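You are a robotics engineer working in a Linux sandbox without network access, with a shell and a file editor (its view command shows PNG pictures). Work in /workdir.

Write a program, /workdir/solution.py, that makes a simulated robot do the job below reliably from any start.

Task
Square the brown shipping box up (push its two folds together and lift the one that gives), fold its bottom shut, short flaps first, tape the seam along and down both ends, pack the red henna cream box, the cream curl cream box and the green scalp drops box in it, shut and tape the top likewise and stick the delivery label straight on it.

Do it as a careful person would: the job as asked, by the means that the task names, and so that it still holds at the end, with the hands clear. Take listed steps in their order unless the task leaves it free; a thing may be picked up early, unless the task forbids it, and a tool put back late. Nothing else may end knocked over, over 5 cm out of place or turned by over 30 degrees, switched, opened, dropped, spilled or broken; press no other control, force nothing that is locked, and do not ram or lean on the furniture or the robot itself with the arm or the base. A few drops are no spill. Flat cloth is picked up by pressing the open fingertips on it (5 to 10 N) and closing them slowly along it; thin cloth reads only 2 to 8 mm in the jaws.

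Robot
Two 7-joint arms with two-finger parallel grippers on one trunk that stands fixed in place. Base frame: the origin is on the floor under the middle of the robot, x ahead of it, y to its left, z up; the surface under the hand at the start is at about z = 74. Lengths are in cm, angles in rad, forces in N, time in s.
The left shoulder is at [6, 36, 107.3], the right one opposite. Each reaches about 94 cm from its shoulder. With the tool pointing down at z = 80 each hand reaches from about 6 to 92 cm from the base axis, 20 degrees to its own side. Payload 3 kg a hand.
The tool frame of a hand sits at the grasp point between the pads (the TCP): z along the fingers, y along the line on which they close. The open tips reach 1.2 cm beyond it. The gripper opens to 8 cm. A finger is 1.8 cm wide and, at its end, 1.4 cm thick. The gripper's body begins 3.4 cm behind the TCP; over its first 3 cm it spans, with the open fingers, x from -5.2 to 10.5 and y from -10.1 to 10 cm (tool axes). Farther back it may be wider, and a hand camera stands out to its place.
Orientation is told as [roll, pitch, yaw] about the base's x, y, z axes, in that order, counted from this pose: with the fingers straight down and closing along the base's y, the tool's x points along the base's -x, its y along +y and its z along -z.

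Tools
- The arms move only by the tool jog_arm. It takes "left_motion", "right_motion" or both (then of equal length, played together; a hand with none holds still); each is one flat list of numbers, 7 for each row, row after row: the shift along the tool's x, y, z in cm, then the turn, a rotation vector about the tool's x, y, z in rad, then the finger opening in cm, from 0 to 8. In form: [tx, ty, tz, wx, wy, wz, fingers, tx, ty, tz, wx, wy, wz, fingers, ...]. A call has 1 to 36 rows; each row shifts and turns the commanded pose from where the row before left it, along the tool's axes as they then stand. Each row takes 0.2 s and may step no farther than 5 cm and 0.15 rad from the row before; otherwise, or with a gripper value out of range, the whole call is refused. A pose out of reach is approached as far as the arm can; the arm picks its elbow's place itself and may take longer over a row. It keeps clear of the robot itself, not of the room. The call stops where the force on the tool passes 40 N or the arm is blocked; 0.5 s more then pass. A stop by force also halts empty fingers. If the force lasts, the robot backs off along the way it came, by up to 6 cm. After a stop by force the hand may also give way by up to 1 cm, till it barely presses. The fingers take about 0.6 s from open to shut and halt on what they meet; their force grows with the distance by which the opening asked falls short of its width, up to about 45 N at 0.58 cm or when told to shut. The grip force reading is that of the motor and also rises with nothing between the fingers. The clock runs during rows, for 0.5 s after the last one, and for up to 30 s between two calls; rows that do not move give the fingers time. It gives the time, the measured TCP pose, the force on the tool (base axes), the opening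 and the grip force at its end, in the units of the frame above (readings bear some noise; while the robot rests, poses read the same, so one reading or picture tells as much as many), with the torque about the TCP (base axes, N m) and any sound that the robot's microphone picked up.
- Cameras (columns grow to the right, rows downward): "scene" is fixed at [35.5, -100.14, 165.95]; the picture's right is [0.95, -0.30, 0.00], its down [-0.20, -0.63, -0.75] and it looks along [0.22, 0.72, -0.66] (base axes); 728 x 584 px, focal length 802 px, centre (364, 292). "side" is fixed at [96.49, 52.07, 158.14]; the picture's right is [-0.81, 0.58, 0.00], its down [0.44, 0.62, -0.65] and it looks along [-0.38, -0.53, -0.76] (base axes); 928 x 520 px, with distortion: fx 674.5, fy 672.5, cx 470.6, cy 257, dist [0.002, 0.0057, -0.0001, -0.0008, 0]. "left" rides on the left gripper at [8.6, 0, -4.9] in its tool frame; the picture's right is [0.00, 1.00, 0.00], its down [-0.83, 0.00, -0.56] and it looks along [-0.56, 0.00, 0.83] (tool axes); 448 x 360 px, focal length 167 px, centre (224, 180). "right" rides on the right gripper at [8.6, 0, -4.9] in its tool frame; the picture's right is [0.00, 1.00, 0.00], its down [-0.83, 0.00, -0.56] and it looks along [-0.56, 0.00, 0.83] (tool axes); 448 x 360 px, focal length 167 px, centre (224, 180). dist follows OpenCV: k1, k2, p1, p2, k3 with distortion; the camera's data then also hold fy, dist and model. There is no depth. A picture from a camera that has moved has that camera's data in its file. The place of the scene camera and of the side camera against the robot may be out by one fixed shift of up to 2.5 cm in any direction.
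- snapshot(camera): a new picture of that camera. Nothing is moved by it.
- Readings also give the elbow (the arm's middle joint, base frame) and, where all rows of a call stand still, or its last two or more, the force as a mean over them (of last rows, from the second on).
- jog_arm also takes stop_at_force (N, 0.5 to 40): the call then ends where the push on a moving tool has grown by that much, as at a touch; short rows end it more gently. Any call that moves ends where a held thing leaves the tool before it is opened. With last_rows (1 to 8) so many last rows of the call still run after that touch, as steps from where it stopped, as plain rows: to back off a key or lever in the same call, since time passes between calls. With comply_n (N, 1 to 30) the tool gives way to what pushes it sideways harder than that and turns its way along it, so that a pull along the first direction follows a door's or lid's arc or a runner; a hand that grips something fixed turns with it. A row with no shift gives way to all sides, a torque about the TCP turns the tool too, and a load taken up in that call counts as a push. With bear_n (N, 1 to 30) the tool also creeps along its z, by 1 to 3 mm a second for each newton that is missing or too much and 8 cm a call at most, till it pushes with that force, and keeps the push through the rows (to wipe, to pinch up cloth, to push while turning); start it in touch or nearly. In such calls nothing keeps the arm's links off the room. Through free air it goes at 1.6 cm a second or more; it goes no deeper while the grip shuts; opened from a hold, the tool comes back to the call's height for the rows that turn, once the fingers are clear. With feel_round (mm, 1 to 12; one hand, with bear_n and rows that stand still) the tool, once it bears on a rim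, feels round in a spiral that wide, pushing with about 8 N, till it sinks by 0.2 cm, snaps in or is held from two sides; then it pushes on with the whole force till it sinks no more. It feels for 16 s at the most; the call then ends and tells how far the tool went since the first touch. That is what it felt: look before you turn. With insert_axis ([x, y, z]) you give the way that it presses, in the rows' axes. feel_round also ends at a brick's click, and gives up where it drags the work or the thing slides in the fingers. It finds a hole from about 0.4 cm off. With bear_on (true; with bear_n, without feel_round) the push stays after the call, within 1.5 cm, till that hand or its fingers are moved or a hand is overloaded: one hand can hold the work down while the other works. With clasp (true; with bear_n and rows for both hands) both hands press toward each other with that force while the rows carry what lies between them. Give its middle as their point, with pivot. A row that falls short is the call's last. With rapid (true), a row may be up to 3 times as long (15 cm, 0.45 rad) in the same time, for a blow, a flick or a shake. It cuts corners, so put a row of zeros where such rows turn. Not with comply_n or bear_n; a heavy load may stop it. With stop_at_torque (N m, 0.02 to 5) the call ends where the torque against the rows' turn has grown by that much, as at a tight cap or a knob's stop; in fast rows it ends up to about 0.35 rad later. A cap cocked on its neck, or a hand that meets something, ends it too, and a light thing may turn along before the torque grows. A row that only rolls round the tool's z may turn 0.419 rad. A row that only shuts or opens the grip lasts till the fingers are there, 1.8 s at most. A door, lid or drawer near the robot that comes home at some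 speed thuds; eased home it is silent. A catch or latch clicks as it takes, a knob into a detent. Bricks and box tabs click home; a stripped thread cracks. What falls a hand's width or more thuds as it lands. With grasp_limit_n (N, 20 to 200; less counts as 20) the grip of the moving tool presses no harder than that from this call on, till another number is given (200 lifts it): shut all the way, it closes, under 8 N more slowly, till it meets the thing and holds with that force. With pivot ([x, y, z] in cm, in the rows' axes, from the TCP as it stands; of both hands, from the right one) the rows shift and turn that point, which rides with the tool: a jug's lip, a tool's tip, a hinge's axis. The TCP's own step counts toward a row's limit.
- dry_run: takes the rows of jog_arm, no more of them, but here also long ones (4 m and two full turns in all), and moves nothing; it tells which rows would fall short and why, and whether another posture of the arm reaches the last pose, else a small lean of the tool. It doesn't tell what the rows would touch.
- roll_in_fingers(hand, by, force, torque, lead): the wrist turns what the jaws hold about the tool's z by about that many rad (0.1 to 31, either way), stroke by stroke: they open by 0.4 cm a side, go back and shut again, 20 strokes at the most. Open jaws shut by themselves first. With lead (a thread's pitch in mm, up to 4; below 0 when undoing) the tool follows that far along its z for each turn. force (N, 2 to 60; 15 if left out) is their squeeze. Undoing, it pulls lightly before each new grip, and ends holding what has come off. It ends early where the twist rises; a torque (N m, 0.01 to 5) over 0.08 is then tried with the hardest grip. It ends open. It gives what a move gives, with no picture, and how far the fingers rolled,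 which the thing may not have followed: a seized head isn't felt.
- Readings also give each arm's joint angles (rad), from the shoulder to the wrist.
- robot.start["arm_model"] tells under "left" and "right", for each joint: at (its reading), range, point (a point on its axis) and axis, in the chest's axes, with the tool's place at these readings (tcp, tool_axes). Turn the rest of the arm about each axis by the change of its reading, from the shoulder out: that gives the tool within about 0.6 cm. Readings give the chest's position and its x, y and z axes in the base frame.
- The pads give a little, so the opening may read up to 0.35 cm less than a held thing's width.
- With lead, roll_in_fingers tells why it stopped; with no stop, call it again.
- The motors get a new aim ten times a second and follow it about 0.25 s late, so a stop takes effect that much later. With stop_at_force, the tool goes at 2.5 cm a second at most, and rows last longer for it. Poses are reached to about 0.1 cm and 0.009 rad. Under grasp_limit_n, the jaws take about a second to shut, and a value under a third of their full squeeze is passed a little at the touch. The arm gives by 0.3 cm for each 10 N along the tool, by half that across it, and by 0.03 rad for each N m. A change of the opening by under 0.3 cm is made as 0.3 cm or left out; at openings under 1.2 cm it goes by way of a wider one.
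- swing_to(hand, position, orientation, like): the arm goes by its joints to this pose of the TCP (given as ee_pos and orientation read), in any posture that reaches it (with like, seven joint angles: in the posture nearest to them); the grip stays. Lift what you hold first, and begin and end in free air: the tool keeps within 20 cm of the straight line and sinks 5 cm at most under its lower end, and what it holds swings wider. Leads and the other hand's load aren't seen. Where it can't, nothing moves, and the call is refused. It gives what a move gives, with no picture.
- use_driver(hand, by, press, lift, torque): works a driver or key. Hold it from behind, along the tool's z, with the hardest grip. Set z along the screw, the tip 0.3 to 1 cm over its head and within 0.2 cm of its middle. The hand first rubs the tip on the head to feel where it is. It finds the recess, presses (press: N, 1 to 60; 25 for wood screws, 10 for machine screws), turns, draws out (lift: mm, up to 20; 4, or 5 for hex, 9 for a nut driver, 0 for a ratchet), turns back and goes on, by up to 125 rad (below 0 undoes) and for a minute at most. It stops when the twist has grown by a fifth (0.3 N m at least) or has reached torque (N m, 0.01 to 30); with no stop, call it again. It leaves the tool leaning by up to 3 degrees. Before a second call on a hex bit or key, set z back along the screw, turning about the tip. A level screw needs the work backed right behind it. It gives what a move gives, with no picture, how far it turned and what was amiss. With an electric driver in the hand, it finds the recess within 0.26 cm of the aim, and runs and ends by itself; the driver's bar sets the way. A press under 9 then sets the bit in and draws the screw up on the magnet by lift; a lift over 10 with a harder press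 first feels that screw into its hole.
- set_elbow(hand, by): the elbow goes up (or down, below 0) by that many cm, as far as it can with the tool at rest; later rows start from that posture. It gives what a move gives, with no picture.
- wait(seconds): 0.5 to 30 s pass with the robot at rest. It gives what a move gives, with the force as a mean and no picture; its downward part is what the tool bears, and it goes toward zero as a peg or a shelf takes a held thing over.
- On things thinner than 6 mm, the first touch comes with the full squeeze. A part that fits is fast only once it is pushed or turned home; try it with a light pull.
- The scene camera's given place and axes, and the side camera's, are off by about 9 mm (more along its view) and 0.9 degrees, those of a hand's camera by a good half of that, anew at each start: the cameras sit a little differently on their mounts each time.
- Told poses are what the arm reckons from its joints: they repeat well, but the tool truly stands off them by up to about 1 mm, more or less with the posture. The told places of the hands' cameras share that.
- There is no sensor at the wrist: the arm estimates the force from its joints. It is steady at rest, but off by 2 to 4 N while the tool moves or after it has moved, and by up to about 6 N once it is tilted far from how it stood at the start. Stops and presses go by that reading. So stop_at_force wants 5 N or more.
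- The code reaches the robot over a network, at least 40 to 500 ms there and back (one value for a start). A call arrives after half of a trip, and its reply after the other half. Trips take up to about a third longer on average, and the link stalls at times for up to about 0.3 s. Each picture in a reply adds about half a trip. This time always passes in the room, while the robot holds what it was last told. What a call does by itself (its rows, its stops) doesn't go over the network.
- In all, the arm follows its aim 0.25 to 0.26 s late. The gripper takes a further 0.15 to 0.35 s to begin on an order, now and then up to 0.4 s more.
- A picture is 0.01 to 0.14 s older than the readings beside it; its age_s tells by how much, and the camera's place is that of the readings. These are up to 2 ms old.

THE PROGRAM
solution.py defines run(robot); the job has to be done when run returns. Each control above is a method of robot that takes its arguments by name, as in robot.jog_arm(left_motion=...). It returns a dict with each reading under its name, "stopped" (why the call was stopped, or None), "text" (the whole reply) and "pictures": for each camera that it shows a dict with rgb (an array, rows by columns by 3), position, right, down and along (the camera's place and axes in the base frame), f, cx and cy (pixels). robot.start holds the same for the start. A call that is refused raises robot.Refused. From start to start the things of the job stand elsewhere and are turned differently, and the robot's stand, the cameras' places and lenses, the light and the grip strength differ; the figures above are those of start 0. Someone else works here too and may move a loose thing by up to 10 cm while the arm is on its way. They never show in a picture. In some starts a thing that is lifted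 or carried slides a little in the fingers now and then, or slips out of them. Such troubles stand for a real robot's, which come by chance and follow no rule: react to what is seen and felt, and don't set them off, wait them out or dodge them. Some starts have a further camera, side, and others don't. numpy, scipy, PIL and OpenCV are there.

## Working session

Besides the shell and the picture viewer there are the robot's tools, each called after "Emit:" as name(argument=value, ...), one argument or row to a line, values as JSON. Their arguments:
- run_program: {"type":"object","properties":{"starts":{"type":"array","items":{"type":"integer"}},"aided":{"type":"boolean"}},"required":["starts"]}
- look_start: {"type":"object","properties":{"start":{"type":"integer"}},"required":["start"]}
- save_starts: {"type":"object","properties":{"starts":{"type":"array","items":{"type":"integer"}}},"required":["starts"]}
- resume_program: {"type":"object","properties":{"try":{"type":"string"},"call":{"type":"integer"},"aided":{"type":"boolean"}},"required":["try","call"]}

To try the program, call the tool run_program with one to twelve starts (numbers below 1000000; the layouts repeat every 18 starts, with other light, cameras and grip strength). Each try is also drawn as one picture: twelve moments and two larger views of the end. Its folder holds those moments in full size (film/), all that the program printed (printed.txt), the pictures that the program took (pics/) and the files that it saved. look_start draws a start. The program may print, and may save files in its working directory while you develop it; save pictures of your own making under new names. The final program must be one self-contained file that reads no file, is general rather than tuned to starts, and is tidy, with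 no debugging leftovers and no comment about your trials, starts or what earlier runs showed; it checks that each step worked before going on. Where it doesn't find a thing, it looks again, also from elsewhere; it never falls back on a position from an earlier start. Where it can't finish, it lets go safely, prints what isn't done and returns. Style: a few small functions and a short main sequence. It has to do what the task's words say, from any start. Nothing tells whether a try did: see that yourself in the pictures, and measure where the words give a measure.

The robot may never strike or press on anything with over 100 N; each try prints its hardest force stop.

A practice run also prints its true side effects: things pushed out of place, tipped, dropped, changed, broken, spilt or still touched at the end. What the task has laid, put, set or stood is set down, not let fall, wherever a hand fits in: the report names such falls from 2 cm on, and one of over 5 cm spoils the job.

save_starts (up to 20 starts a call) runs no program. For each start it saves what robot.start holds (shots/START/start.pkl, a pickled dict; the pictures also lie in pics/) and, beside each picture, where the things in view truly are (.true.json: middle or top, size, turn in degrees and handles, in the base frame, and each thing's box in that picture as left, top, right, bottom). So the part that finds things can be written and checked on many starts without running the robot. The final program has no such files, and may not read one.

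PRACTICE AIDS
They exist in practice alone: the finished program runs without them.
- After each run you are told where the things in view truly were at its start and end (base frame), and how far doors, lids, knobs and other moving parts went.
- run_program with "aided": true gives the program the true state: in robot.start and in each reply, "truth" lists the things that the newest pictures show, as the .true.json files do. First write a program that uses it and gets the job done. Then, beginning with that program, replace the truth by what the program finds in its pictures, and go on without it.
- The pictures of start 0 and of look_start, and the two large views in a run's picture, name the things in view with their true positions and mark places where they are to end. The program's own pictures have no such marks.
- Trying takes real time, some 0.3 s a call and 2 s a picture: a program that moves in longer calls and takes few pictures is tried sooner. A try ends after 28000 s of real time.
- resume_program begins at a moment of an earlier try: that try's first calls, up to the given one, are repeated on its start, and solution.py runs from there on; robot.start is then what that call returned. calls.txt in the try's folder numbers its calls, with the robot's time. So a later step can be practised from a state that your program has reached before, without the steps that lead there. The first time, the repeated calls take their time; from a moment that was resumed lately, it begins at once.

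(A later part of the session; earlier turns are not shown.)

```bash
cd /workdir; cat src/e_steps.py src/g_main.py
```

```text
# ---------------------------------------------------------------- finding things

SURVEY = [((48, 25, 108, 0), (48, -48, 108, 0)), ((54, 12, 101, 80), (60, -30, 101, -80)), ((62, 3, 106, 0), (62, -40, 106, 0)),
          ((60, 12, 100, -90), (60, -42, 100, 90)), ((56, 8, 98, -170), (58, -33, 98, 170))]


def tour(bot, lift):
    """Pictures of the table from a round of poses, as (hand, picture)."""
    pictures = []
    for poses in SURVEY:
        bot.go(*[bot.above(hand, vec(x, y, z + lift), yaw, 8) for hand, (x, y, z, yaw) in zip(HANDS, poses)], step=4.5)
        pictures += [(hand, bot.picture(hand)) for hand in HANDS]
    return pictures


def locate(views, name, near=None, enough=.55):
    """Of the places that look like a thing, the one where its shape fits best. Gives the fit's quality and the pose."""
    fits = []
    for pose in search(views, *PATTERNS[name], near):
        (pose,), (quality,) = fit(views, [MODELS[name]], [orient_flat(views, pose) if name == "flat" else pose], WIDE)
        fits.append((quality, pose))
        if quality >= enough:
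            break
    return max(fits, key=lambda result: result[0])


def survey(bot):
    """Finds everything on the table, calibrates the hand cameras on it and chooses where to work."""
    pictures = tour(bot, 4 * bot.attempt)
    bot.colour = {hand: table_colour([picture for side, picture in pictures if side == hand]) for hand in HANDS}
    views = [View(hand, picture, bot.colour[hand], bot.mount[hand]) for hand, picture in pictures]
    models = [MODELS[name] for name in PATTERNS]
    poses, qualities = fit(views, models, [locate(views, name, enough=0)[1] for name in PATTERNS], calibrate=True)
    if qualities.min() < .55:
        poses, qualities = fit(views, models, [locate(views, name)[1] for name in PATTERNS], calibrate=True)
    if qualities.min() < .4:
        raise Trouble("not everything on the table was recognised")
    bot.place = dict(zip(PATTERNS, poses))
    map_room(bot, views)
    bot.work, bot.taping = choose_work_place(bot), choose_taping_place(bot)


def find(bot, name, views):
    """Updates the place of a thing from new views. Tells by how much it has shifted."""
    before = bot.place[name]
    (pose,), (quality,) = fit(views, [MODELS[name]], [before])
    if quality < .55:
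        quality, pose = max((quality, pose), locate(views, name, before), key=lambda result: result[0])
    if quality < (.52 if name == "gun" else .35):
        raise Trouble(f"the {name} is not where it was")
    bot.place[name] = pose
    return norm(pose[:2] - before[:2]) + abs(wrap(pose[2] - before[2], 0, 180)) / 10


def find_again(bot, names):
    """Looks for things all over the table."""
    views = [View(hand, picture, bot.colour[hand], bot.mount[hand]) for hand, picture in tour(bot, 6)]
    for name in names:
        bot.place[name] = locate(views, name)[1]
        find(bot, name, views)


def watch(bot, centre, height):
    """Views of a place from both sides."""
    def watching(hand):
        position, yaw = vec(centre[0] - 3, centre[1] + 21.5 * SIDE[hand], height), -83 * SIDE[hand]
        return [bot.above(hand, position, yaw)[0], (position, rz(yaw) @ ry(-22) @ down(), 8)]

    bot.go(*[[bot.raised(hand, height - 4)] for hand in HANDS])
    bot.go(*map(watching, HANDS))
    return bot.look(*HANDS)


def find_box(bot, rims=None):
    """Measures the box, trying the heights of its rim that are possible. Gives the views."""
    pose, rims = bot.place["box"], rims or [bot.rim]
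    for lift in (0, 5):
        views = watch(bot, pose, (rims[-1] or ON_FLAPS) + 18.5 + lift)
        trials = [(rim, np.r_[pose[:6], angle, angle] if rim else np.r_[pose[:3], angle, pose[4:]])
                  for rim in rims for angle in ((0, 50, 90) if rim else (12, 40, 65, 87))]
        quality, pose, rim = max(((*fit_box(views, *trial), trial[0]) for trial in trials), key=lambda result: result[0])
        note(bot, "box", views, quality, pose, rim)
        if quality > .45:
            bot.place["box"], bot.rim = pose, rim
            return views
        pose = np.r_[pose[:2], bot.place["box"][2:]]
    raise Trouble("the box was not recognised")


def close_in(bot, name, stance, heights):
    """Comes down over a thing by stages and looks at each, starting anew if the thing has been moved.

    stance gives (position, yaw, gap) for each hand that is to work on the thing.
    """
    for _ in range(5):
        bot.go(**{hand: [bot.raised(hand, position[2] + heights[0])] for hand, (position, _, _) in stance().items()})
        for height in heights:
            routes = {hand: bot.above(hand, position + (0, 0, height), *rest) for hand, (position, *rest) in stance().items()}
            bot.go(**routes)
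            if find(bot, name, bot.look(*routes)) > 1.5:
                break
        else:
            return {hand: (position, down(yaw), gap) for hand, (position, yaw, gap) in stance().items()}
    raise Trouble(f"the {name} does not stay in its place")


# ---------------------------------------------------------------- making room

def slide(bot, hand, name, plan, spot, gap, force, heights):
    """Presses the fingertips on a spot of a thing and slides it through the poses that plan gives."""
    def pressing(pose, turn):
        return Frame(*pose, TABLE).world(spot) + (0, 0, 1.7), pose[2] + turn, gap

    middle = plan()[:, 2].mean()
    turn = wrap(middle + 90, WRIST[hand], 180) - middle
    over = close_in(bot, name, lambda: {hand: pressing(bot.place[name], turn)}, heights)[hand]
    bot.go(**{hand: [over]}, step=2)
    bot.go(**{hand: [(over[0] - (0, 0, 1.3), None, None)]}, step=.06, stop_at_force=5)
    path = plan()
    bot.go(**{hand: [grip(gap)] * 4}, bear_n=force)
    height = bot.aim[hand][0][2]
    route = [(vec(*position[:2], height), down(yaw), gap) for position, yaw, _ in (pressing(pose, turn) for pose in path)]
    bot.go(**{hand: route}, step=1.5, turn=5, bear_n=force)
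    bot.place[name] = path[-1]
    bot.go(**{hand: [bot.raised(hand, height + heights[0])]})
    bot.take_pose(hand)
    find(bot, name, bot.look(hand))


def holding_carton(name, pose, depth):
    """Where the left hand holds a carton at a pose, with its grasp point at a depth under the top."""
    return Frame(*pose, TABLE).world((GRIP_OFFSET, 0, CARTONS[name][2] - depth)), pose[2], CARTONS[name][1] + 1.7


def pick(bot, name, depth):
    """Takes a carton with the left hand and lifts it."""
    (_, width, height), bot.depth = CARTONS[name], depth
    bot.go(right=bot.above("right", HOME["right"], 0))
    for _ in range(3):
        if not choose_grasp(bot, name)[1]:
            slide(bot, "left", name, lambda: choose_nudge(bot, name), (0, 0, height), 4, 6, (14, 7))
        yaw = choose_grasp(bot, name)[0][2]
        grasp = close_in(bot, name, lambda: {"left": holding_carton(
            name, turned(bot.place[name], wrap(bot.place[name][2], yaw, 180)), depth)}, (16, 7.5))["left"]
        if choose_grasp(bot, name)[1]:
            break
    bot.go([(grasp[0] + (0, 0, depth + 2), *grasp[1:])], step=2.5)
    if bot.go([grasp], stop_at_force=7):
        raise Trouble(f"the fingers did not pass the {name} carton")
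    bot.go([grip(0)] * 3, grasp_limit_n=20)
    if abs(bot.read("left", "finger_gap") - width) > .6:
        raise Trouble(f"the {name} carton was not gripped")
    bot.holding = name
    bot.go([bot.raised("left", TABLE + 14)], step=2.5)
    note(bot, "held_" + name, bot.look("left"))


def release(bot, hand, gap):
    bot.holding = None
    bot.go(**{hand: [grip(gap)] * 3})


def set_aside(bot, name):
    """Sets the carton in the hand down where it is out of the way."""
    pose = choose_parking(bot, name, bot.zone)
    position, yaw, gap = holding_carton(name, pose, bot.depth)
    bot.go([bot.raised("left", bot.rim + 15 if bot.rim else TABLE + 12)], step=2.5)
    bot.go(bot.above("left", vec(*position[:2], bot.aim["left"][0][2]), yaw) + [(position + (0, 0, 2.5), None, None)], step=3)
    bot.go([(position, None, None)], stop_at_force=6)
    release(bot, "left", gap)
    bot.place[name] = pose
    bot.go([bot.raised("left", TABLE + 18)])
    find(bot, name, bot.look("left"))


def make_room(bot):
    """Sets the cartons that are in the way aside and slides the flat box to where it can be squared up."""
    if bot.attempt:
        find_again(bot, ["flat", *CARTONS])
    for _ in range(8):
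        path = choose_flat_path(bot)
        bot.zone = work_zone(bot, path)
        in_way = [name for name in CARTONS if crowding(clearance(bot.zone), bot.place[name], carton_print(name), .7)]
        if in_way:
            name = max(in_way, key=lambda name: bot.place[name][1] + 99 * choose_grasp(bot, name)[1])
            pick(bot, name, .9)
            set_aside(bot, name)
        elif norm((path[-1] - path[0]) * (1, 1, .3)) > 1.8:
            bot.go(bot.above("left", HOME["left"], 0))
            slide(bot, "right", "flat", lambda: choose_flat_path(bot), (3, 0, 1.4), 8, 12, (24, 14))
        else:
            return
    raise Trouble("the flat box could not be brought into place")


# ---------------------------------------------------------------- squaring up

PUSHES = [(0, 1.15), (8, 1.1), (14, .7), (20, .4), (30, .2), (40, .1), *[(angle, 0) for angle in range(50, 91, 10)]]


def square_up(bot):
    """Pushes the folds together, lifts the one that gives, and bends a short flap in to keep the box open."""
    def lying():
        if "flat" in bot.place:
            return Frame(*bot.place["flat"], TABLE), 0
        *pose, skew = bot.place["box"][:4]
        return Frame(*Frame(*pose).world((8.5 - WALL * sin(skew), 0, 0))[:2], pose[2], TABLE), 90 - skew

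    def pushing(side, angle, push, height=0):
        x, z = ((-20.5 + push - max(.8, 5.2 - (5 * cos(angle) - .3) / max(sin(angle), .1)), 1.5) if side > 0 else
                (4.35 + 17 * cos(angle) - push, max(1.5, .9 + 17 * sin(angle) - max(angle - 50, 0) / 40)))
        return lying()[0](x, 0, z + height, down(90 - 90 * side), 5)

    def bending(angle, back=0.):
        """The end of the left hand's body bends the flap."""
        return flat.tip(vec(-21.5 - back, -5.7, 6 + angle / 70) + rz(angle) @ (0, -6.5, 0), down(90 + angle / 2), (0, -10.1, 0))

    if "flat" in bot.place:
        close_in(bot, "flat", lambda: {hand: (pushing(SIDE[hand], 0, -1.2)[0], lying()[0].yaw + 90 - 90 * SIDE[hand], 5)
                                       for hand in HANDS}, (24, 16))
    else:
        find_box(bot)
        bot.both(pushing, [(lying()[1], -3, 22)])
    flat, opened = lying()
    bot.both(pushing, [(opened, -1.2)], step=1.5)
    bot.place.pop("flat", None)
    bot.place["box"] = vec(*flat.world((-8.5 + WALL * cos(opened), 0, 0))[:2], flat.yaw, 90 - opened, 0, 0, 0, 0)
    bot.both(pushing, [(opened, np.interp(opened, *zip(*PUSHES)))], step=.5)
    bot.both(pushing, [step for step in PUSHES if step[0] > opened], step=.8)
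    bot.place["box"] = vec(*flat.world((-8.5, 0, 0))[:2], flat.yaw, 12, 26, 0, 0, 0)
    bot.go(right=[flat(3.7, 0, 14.2)], step=.5)
    bot.go(right=[grip(5)] * 4, bear_n=14, bear_on=True)
    bot.go([flat(-29, 0, 2), flat(-33.5, 0, 10), flat(-34, -12.4, 10, down(90), 0), bending(0, 1.5)])
    bot.go([bending(angle) for angle in range(0, 71, 10)] + [grip(0)] * 5, step=.7)
    bot.go([bending(30, 1), bending(0, 2)], step=1.5)
    bot.go([flat(-34, -12, 27)], [flat(5.5, 0, 15.5), flat(10, 0, 27)], step=2)
    bot.take_pose("right")
    find_box(bot)
    if bot.place["box"][3] > 24:
        raise Trouble("the box did not stay open")


def stand_up(bot):
    """Takes the open box by a bottom flap and stands it on its top flaps."""
    def carrying(centre, yaw, height, pitch):
        return Frame(*centre, yaw, TABLE + height)(*rx(-pitch) @ vec(0, -11.55, rise), rx(90 - pitch) @ down())

    if bot.attempt:
        find_box(bot, (None, ON_FLAPS))
        if bot.rim:
            return
        if bot.place["box"][3] > 24:
            square_up(bot)
    middle, yaw, rise = bot.place["box"][:2], bot.place["box"][2], WALL * cos(bot.place["box"][3])
    top = Frame(*middle, yaw, TABLE + 2 * rise + .3)
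    bot.go(bot.above("left", top.world((-13, -15.5, 17)), yaw, 6), bot.above("right", HOME["right"], 0))
    bot.go([top(-14, -13.5, 12, rx(60) @ down()), top(-14, -16, 0, rx(90) @ down()), top(0, -16, 0)])
    bot.go([top(0, -11.55, 0)], step=2)
    bot.go([grip(0)] * 3, grasp_limit_n=200)
    if not .1 < bot.read("left", "finger_gap") < .7:
        release(bot, "left", 6)
        raise Trouble("the flap was not gripped")
    bot.holding = "box"
    upright = bot.work[:2] + ((rz(FOLD_YAW) - rz(yaw)) @ (0, rise, 0))[:2]
    bot.go([carrying(middle, yaw, 14.5, 12), carrying(.7 * middle + .3 * upright, yaw, 21, 45), carrying(upright, yaw, 22, 90),
            carrying(bot.work[:2], FOLD_YAW, 22, 90), carrying(bot.work[:2], FOLD_YAW, 16.5, 90)], step=2.5, turn=7)
    bot.go([carrying(bot.work[:2], FOLD_YAW, 13.4, 90)], stop_at_force=7)
    release(bot, "left", 3)
    bot.go([bot.raised("left", TABLE + 38)])
    bot.place["box"][:3], bot.rim = turned(bot.work, FOLD_YAW), ON_FLAPS
    find_box(bot)


# ---------------------------------------------------------------- the job

def let_go(bot):
    """Sets down what is held and takes the hands clear."""
    if bot.holding in CARTONS:
        set_aside(bot, bot.holding)
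    elif bot.holding == "gun":
        bot.go([bot.raised("left", bot.rim + 16)], [bot.raised("right", bot.rim + 12)], step=2)
        put_gun_back(bot)
    elif bot.holding == "box":
        bot.go([(bot.aim["left"][0] - (0, 0, 12), None, None)], stop_at_force=7)
        release(bot, "left", 6)
    bot.holding = None
    with suppress(Trouble):
        bot.go(*[[(position - 5 * axes[:, 2], None, None)] for position, axes, _ in bot.aim.values()], step=1.5)
    with suppress(Trouble):
        bot.go(*[[bot.raised(hand, TABLE + 34), grip(8)] for hand in HANDS], step=3)
    bot.home(*HANDS)


def attempt(bot, step):
    """Tries a step up to five times, letting go after each failure. Tells whether it worked."""
    for bot.attempt in range(5):
        for action in (step, let_go, let_go):
            try:
                action(bot)
                if action is step:
                    return True
                break
            except (Trouble, bot.robot.Refused) as trouble:
                print("trouble:", trouble)
    return False


STEPS = [("finding the things", survey), ("making room", make_room), ("squaring up", square_up), ("standing the box", stand_up),
         ("folding the bottom", fold_flaps), ("taping the bottom", tape), ("turning the box over", turn_over),
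         *[(f"packing the {name} carton", lambda bot, name=name: pack_carton(bot, name)) for name in SLOTS],
         ("folding the top", fold_flaps), ("taping the top", tape), ("the label", stick_label)]


def run(robot):
    bot = Bot(robot)
    for number, (_, step) in enumerate(STEPS):
        if not attempt(bot, step):
            print("Not done:", ", ".join(name for name, _ in STEPS[number:]))
            return
    attempt(bot, let_go)
```

```bash
cd /workdir; cat src/f_box.py
```

```text
# ---------------------------------------------------------------- folding and moving the standing box

def box_frame(bot):
    return Frame(*bot.place["box"][:3], bot.rim)


def fold_short_flaps(bot):
    """Each hand bends a short flap well past level, so that it stays down."""
    def tucking(side, inward, height, shear=0., gap=8):
        stagger = 2.6 * skew * np.clip(1.2 - inward / 5, 0, 1)
        return box(-side * (END + 5.52 - inward + stagger), -side * (2.6 - 4 * skew * shear), height,
                   ry(-8 * side) @ down(-90 * side), gap)

    box, skew = box_frame(bot), sin(bot.place["box"][3])
    bot.both(tucking, [(-1.5, 12.5), (-1.5, 5.75)])
    bot.both(tucking, [(.3, 5.75), (2.6, 5), (4.3, 3.85, .1), (5.5, 2.55, .3), (6.1, 1.45, .5), (6.3, .75, .7), (6.3, 0, .7),
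                       (6.3, -1.35, .4), (6.3, -2.6)], step=.7)
    bot.both(tucking, [(6.3, -2.6, 0, gap) for gap in np.linspace(7, 2.6, 6)])
    bot.wait(2)
    bot.both(tucking, [(6.3, -2.6, 0, 6), (6.3, 3.5), (3, 12.5)])
    bot.place["box"][3:6] = 0, 90, 90


def fold_long_flaps(bot):
    """The hands press both long flaps down at once, so that the box stays in place."""
    def pressing(side, inward, height):
        return box.tip((0, side * (WALL - inward), height), rx(-35 * side) @ down(-90 * side), (-.9, 0, 1.2), 8)

    box = box_frame(bot)
    bot.both(pressing, [(-7, 12), (-2.5, 7)])
    if bot.both(pressing, [(.3, 7), (3, 6.3), (4.7, 5), (5.5, 3), (5.7, 1.8)], step=1, stop_at_force=20):
        raise Trouble("the long flaps jammed")
    bot.both(pressing, [(5.7, 1.25)], step=.5)
    bot.wait(3)
    bot.both(pressing, [(4, 4), (0, 8), (-6, 10)])


def fold_flaps(bot):
    """Folds the upper flaps in, short ones first."""
    bring_box(bot, turned(bot.work, FOLD_YAW), (4, 8))
    if bot.place["box"][6:].max() < 33:
        fold_short_flaps(bot)
        find_box(bot)
    fold_long_flaps(bot)
    find_box(bot)
    if bot.place["box"][6:].min() < 33:
        raise Trouble("the long flaps were not folded")


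def shift_box(bot, goal):
    """Takes the box between the fingertips, which slip along its walls, and slides it toward a goal."""
    def clasping(side, x, y, yaw, out=-.1, lift=0.):
        return Frame(x, y, yaw, bot.rim).tip((0, side * (8.85 + out), lift - 3), ry(15) @ rx(-47 * side) @ down(-90 * side),
                                             (-.9, 0, 1.2), 5)

    start, *path, end = choose_box_path(bot, bot.place["box"][:3], goal)
    bot.both(clasping, [(*start, 9, 12), (*start, 3.5, 3), (*start, 2)])
    bot.both(clasping, [start], step=.5)
    bot.both(clasping, [new for old, new in zip([start, *path], path) if norm(new - old) > .01] + [end], step=2, turn=6)
    bot.both(clasping, [(*end, 2.5), (*end, 5, 6), (*end, 9, 12)])
    bot.place["box"][:3] = end


def bring_box(bot, goal, within=(3, 5)):
    """Looks at the box and shifts it till it stands at the goal. Gives its frame."""
    for _ in range(4):
        find_box(bot)
        box = box_frame(bot)
        if norm(box.origin[:2] - goal[:2]) < within[0] and abs(box.yaw - goal[2]) < within[1]:
            return box
        shift_box(bot, goal)
    raise Trouble("the box could not be brought into place")


def roll(bot, grasp, yaw, corners, goal):
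    """Clasps the long walls at a point and rolls the box over its end by a quarter turn. Gives the point's new place."""
    def clasping(side, point, angle, out=-.45):
        return Frame(*point[:2], yaw, point[2]).tip((0, side * (8.85 + out), 0), ry(angle - 90) @ rx(-73 * side) @ down(90 * side),
                                                    (.9, 0, 1.2), 5)

    def carried(angle, gap):
        return vec(*grasp[:2] + (goal - grasp[:2]) * angle / 90, TABLE + gap - (corners @ ry(angle).T)[:, 2].min()), angle

    end = carried(90, 0)[0]
    bot.both(clasping, [(grasp + (0, 0, 3), 0, 4), (grasp, 0, 1.5)])
    bot.both(clasping, [(grasp, 0)], step=.5)
    bot.both(clasping, [carried(angle, 1.5) for angle in range(0, 91, 15)], step=2, turn=6)
    bot.both(clasping, [(end, 90)], step=.5)
    bot.both(clasping, [(end, 90, 2), (end + (0, 0, 5), 90, 4)])
    return end


def turn_over(bot):
    """Stands the box on its taped bottom by two quarter turns."""
    box = bring_box(bot, bot.work)
    grasp, shift = box.world((0, 0, -5.05)), 2.5 * box.axes[:, 0]
    for hand, like in zip(HANDS, ([0, .7, .4, 2.1, 1.9, 1.1, -1], [-.3, .5, .1, 2.3, 1.7, 1.4, -1])):
        side = SIDE[hand]
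        bot.swing(hand, *box.tip((0, side * 17, 7), ry(-60) @ rx(-73 * side) @ down(90 * side), (.9, 0, 1.2))[:2], like)
    grasp = roll(bot, grasp, box.yaw, block((-12.4, 12.4), (0,), (5.4, -13.6)), bot.work[:2] + shift[:2])
    roll(bot, grasp - shift, box.yaw, block((7.9, -11.1), (0,), (-12.4, 12.4)), bot.work[:2])
    bot.go(*[[(bot.aim[hand][0] + (0, 8 * SIDE[hand], 10), None, 8)] for hand in HANDS])
    bot.home(*HANDS)
    bot.place["box"], bot.rim = vec(*bot.work[:2], box.yaw, 0, 0, 0, 0, 0), UPRIGHT
    find_box(bot)


# ---------------------------------------------------------------- taping

# The hand holds the gun close to the roll and leans back, which lays more of the pads along the handle.
GUN_GRASP, GUN_LEAN = (1.2, 0, 2.9), ry(-17)
ROLLER = vec(GUN_GRASP[0] - 19.5, -3.4, 0) @ GUN_LEAN       # in the tool frame


def holding_gun(bot, height, gap=None):
    """The hand's pose at a height over the gun's place on the table."""
    return Frame(*bot.place["gun"], TABLE + height)(*GUN_GRASP, down() @ GUN_LEAN, gap)


def take_gun(bot):
    close_in(bot, "gun", lambda: {"right": (holding_gun(bot, 0)[0], wrap(bot.place["gun"][2], WRIST["right"]), 6)}, (22, 13))
    bot.go(right=[holding_gun(bot, 3.5, 4.5)], step=2.5)
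    note(bot, "gun", bot.look("right"))
    if bot.go(right=[holding_gun(bot, 0)], stop_at_force=8):
        raise Trouble("the fingers did not pass the tape gun's handle")
    bot.go(right=[grip(0)] * 3, grasp_limit_n=200)
    if not 1.7 < bot.read("right", "finger_gap") < 2.6:
        raise Trouble("the tape gun was not gripped")
    bot.holding = "gun"
    bot.go(right=[bot.raised("right", TABLE + 14)], step=2.5)
    note(bot, "gun", bot.look("right"))


def put_gun_back(bot):
    bot.go(right=[(vec(58, -52, 104), down() @ GUN_LEAN, None), holding_gun(bot, 12)])
    bot.go(right=[holding_gun(bot, 1.5)], step=1)
    bot.go(right=[holding_gun(bot, 0)], stop_at_force=10)
    release(bot, "right", 4.5)
    bot.go(right=[bot.raised("right", TABLE + 22)])


def run_gun(bot, box):
    """The left hand holds the flaps shut while the gun runs up the far end, along the seam and down the near end."""
    def rolling(*steps):
        return [box.tip((x, y, z), ry(-lean - 90) @ rx(-90) @ GUN_LEAN, roller) for x, z, lean, y in ((*step, 0)[:4] for step in steps)]

    roller = ROLLER
    bot.go([box(-9, 10, 14, ry(-8) @ down(), 8), box(-9, 0, 12), box(-9, 0, 7)], [(vec(58, -52, 104), down() @ GUN_LEAN, None)])
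    bot.go([box(-9, 0, .9)], step=1)
    bot.go(right=rolling((0, 0, 15, -24), (8, 4, 20, -10), (15.5, 3, 18), (14.5, -4.2, 8)), step=3, turn=7)
    # A weak grip presses the roller hard enough only while the gun keeps giving way in it.
    give = np.interp(bot.read("right", "grip_force"), (24, 36), (2.4, 0))
    bot.go(right=rolling((12.3, -4.2, 8), (12.1 - give, -.3, 8)), step=1.4)
    bot.go(right=rolling((13.4, 0, 8), (13.3, 1.8, 6), (12.5, 2.9, 4), (11.3, 2.9, 4)), step=.8)
    if not bot.go(right=rolling((11.3, 0, 4)), step=.3, stop_at_force=8):
        raise Trouble("the tape gun has slid in the fingers")
    position, axes = bot.pose("right")
    roller = ROLLER - vec(box.local(position + axes @ ROLLER)[2] - 1.65, 0, 0) @ GUN_LEAN       # as felt on the top
    log("    roller", fm(box.local(position + axes @ ROLLER), 2))
    bot.go([box(-9, 0, .9)], rolling((11.2, 1.15, 4), (2.5, 1.15, 4)), step=1)
    bot.go([box(-9, 0, 5), box(-9, 12, 8, rx(-15) @ down(-45)), box(-2, 10, 5, rx(-17) @ down(-90)), box(-1, 7.6, 2.5)])
    bot.go([box(-1, 7.6, .95)], step=.5)
    bot.go(right=rolling((-11.9, 1.15, 4), (-12.8, 1.4, 10), (-13.7, .8, 45), (-13.7, -.3, 84)), step=1, turn=7)
    bot.go(right=rolling((-12.8, -.4, 84), (-12.75, -3.6, 84)), step=.8)
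    bot.go(right=rolling((-14, -3.6, 80), (-16, -3.6, 58), (-18.5, -3.6, 25), (-19, -3.6, 10), (-19, 3, 10)), step=1, turn=7)
    bot.go([box(-1, 10, 8), box(-1, 20, 16)], rolling((-10, 3, 15, -22)), step=3)


def tape(bot):
    if bot.attempt:
        find_again(bot, ["gun"])
    box = bring_box(bot, bot.taping, (2.5, 5))
    bot.home(*HANDS)
    take_gun(bot)
    run_gun(bot, box)
    put_gun_back(bot)
    check_tape(bot)


def taped(views, box, points):
    """Whether the box is yellower at nearly all of the points than beside them."""
    found = np.zeros(len(points), bool)
    for view in views:
        pixels = np.array([view.project(box.world(points + (0, y, 0))) for y in (0, -5, 5)])
        yellow = sample(np.log(view.rgb[..., 0] / view.rgb[..., 2]), pixels)
        found |= (yellow[0] > yellow[1:].max(0) + .17) & view.shows(pixels).all(0)
    return found.mean() > .85


def check_tape(bot):
    """Looks at the seam and at both ends."""
    views = find_box(bot)
    box = box_frame(bot)
    seam = bot.place["box"][6:].min() > 78 and taped(views, box, block(range(-11, 12), (0,), (.25,)))
    bot.go([box(-12, 12, 16, down(-45)), box(-22, 2, 14, down(-30))], bot.above("right", HOME["right"], 0))
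    near = taped(bot.look("left"), box, block((-12.4,), (-1, 0, 1), (-1, -2, -3)))
    bot.go([box(-12, 12, 16, down(-45)), box(-2, 20, 16, down(-90))], [box(10, -22, 16, down(60)), box(18, -7, 14, down(135))])
    far = taped(bot.look("right"), box, block((12.4,), (-1, 0, 1), (-1, -2, -3)))
    bot.go(right=[box(10, -22, 16, down(60))])
    log("    taped", seam, near, far, *bot.sounds)
    if not (seam and near and far):
        raise Trouble("the tape does not run along the seam and down both ends")


# ---------------------------------------------------------------- packing and labelling

# Where each carton goes: along the box, its roll, and the height of what it is laid on, from the rim.
SLOTS = {"green": (-3.1, 14, -9.75), "cream": (2.1, -4, -9.2), "red": (0, 0, -6)}
LABEL_Y = -4.1                          # the label lies beside the seam


def packed(bot, name):
    """Looks into the box for a carton."""
    box, (x, _, floor) = box_frame(bot), SLOTS[name]
    bot.go([bot.raised("left", bot.rim + 13)])
    bot.go(bot.above("left", box.world((0, -GRIP_OFFSET, 13)), box.yaw - 90))
    views = bot.look("left")
    note(bot, "packed", views)
    model = rigid("white" if name == "cream" else name, carton_block(name) + (0, 0, bot.rim + floor - TABLE))
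    (pose,), (quality,) = fit(views, [model], [vec(*box.world((x, 0, 0))[:2], box.yaw + 90)], WIDE)
    log("    packed", fm(box.local([*pose[:2], 0])[:2]), fm(pose[2] - box.yaw), quality)
    return quality > .5 or share(views, name, box.world(block(range(-10, 11), range(-6, 7), (floor + 3,))))[0].mean() > .04


def pack_carton(bot, name):
    """Lays a carton across the box, between the short flaps' reach."""
    (_, width, height), (x, roll_angle, floor), depth = CARTONS[name], SLOTS[name], .5
    box = bring_box(bot, turned(bot.work, PACK_YAW))
    if bot.attempt:
        if packed(bot, name):
            return
        find_again(bot, [name])
    pick(bot, name, depth)
    tilted = ry(roll_angle) @ down(-90)
    middle = vec(x, 0, floor + (height * tilted[2, 2] * -1 + width * abs(tilted[2, 1])) / 2)
    x, y, z = middle + tilted @ vec(-GRIP_OFFSET, 0, depth - height / 2)
    bot.go([bot.raised("left", bot.rim + 15)])
    bot.go(bot.above("left", box.world((0, y, 15)), box.yaw - 90))
    note(bot, "held_" + name, bot.look("left"))
    bot.go([box(0, y, 7)])
    bot.go([box(0, y, 2), box(.6 * x, y, z + 4.5, tilted), box(x, y, z + 2.5)], step=1.5)
    bot.go([box(x, y, z)], stop_at_force=7)
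    if bot.aim["left"][0][2] > bot.rim + z + 2:
        raise Trouble(f"the {name} carton did not go in")
    release(bot, "left", width + .9)
    del bot.place[name]
    bot.go([box(.8 * x, y, z + 3.5), box(0, y, 3, down(-90))], step=1.5)
    if not packed(bot, name):
        raise Trouble(f"the {name} carton does not lie in the box")


def take_label(bot, hand):
    """Pinches the end of the label that overhangs the feeder and lifts it off."""
    def pinching(x, height, gap=None, lean=50):
        return Frame(*bot.place["label"], TABLE + 7.5).tip((x - 5.7, 0, height), ry(-lean) @ down(-90 * SIDE[hand]), (0, 0, 1.2), gap)

    bot.home(*HANDS)
    bot.go(**{hand: [pinching(-9, 17, 4, 25)]})
    for _ in range(3):
        bot.go(**{hand: [pinching(-1, 9)]})
        if find(bot, "label", bot.look(hand)) < 1:
            break
    bot.go(**{hand: [pinching(-1, .3), pinching(1.7, .3)]}, step=1.5)
    bot.go(**{hand: [pinching(1.7, .5, 2), pinching(1.7, .9, 0), grip(0), grip(0)]}, grasp_limit_n=200)
    bot.holding = "label"
    bot.go(**{hand: [pinching(1.7, 3), pinching(1.7, 8), pinching(-2, 15)]}, step=1)
    views = bot.look(hand)
    note(bot, "label", views)
    if share(views, "white", Frame(*bot.place["label"], TABLE).world(block(range(-2, 5), range(-3, 4), (7.5,))))[0].mean() > .35:
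        raise Trouble("the label stayed on the feeder")


def lay_label(bot, hand, box):
    """Lays the label along one half of the top, far end first."""
    def laying(x, height, pitch, gap=None):
        return box.tip((x, LABEL_Y, height + .3), ry(pitch - 90) @ down(-90 * SIDE[hand]), (0, 0, 1.2), gap)

    bot.go(**{hand: [laying(-1, 14, 50), laying(-.9, 8, 35)]}, step=3)
    bot.go(**{hand: [laying(-.8, 6.8, 36), laying(-1.9, 5.5, 45), laying(-2.6, 4, 52), laying(-3, 2.4, 58), laying(-3.2, 2, 64)]}, step=.7)
    bot.holding = None
    bot.go(**{hand: [grip(2)] * 5})
    bot.go(**{hand: [laying(-5.5, 2.3, 64), laying(-8, 4, 64), laying(-10, 8, 64), laying(-8, 14, 90)]}, step=1.2)


def stick_label(bot):
    """Puts the label on the box, looks where it lies and presses it on."""
    hand, box = label_hand(bot), bring_box(bot, choose_label_place(bot))
    take_label(bot, hand)
    lay_label(bot, hand, box)
    bot.home(*HANDS)
    bot.go([box(0, LABEL_Y, 15, down(), 3.5), box(0, LABEL_Y, 9)])
    views, model = bot.look("left"), rigid("white", LABEL + (0, 0, bot.rim + .3 - TABLE))
    note(bot, "label", views)
    (pose,), (quality,) = fit(views, [model], [vec(*box.world((0, LABEL_Y, 0))[:2], box.yaw)], (25, *WIDE))
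    log("    label", fm(box.local([*pose[:2], 0])[:2]), fm(pose[2] - box.yaw), quality)
    if quality < .5:
        raise Trouble("the label does not lie on the box")
    label = Frame(*pose, bot.rim)
    for x in (0, 2.3, 4.6, -2.3, -4.6):
        bot.go([label(x, 0, 2.3)])
        bot.go([label(x, 0, .3)], stop_at_force=7)
        bot.go([label(x, 0, 2.8)])
    if abs(label.yaw - box.yaw) > 6:
        raise Trouble("the label is not straight")
```

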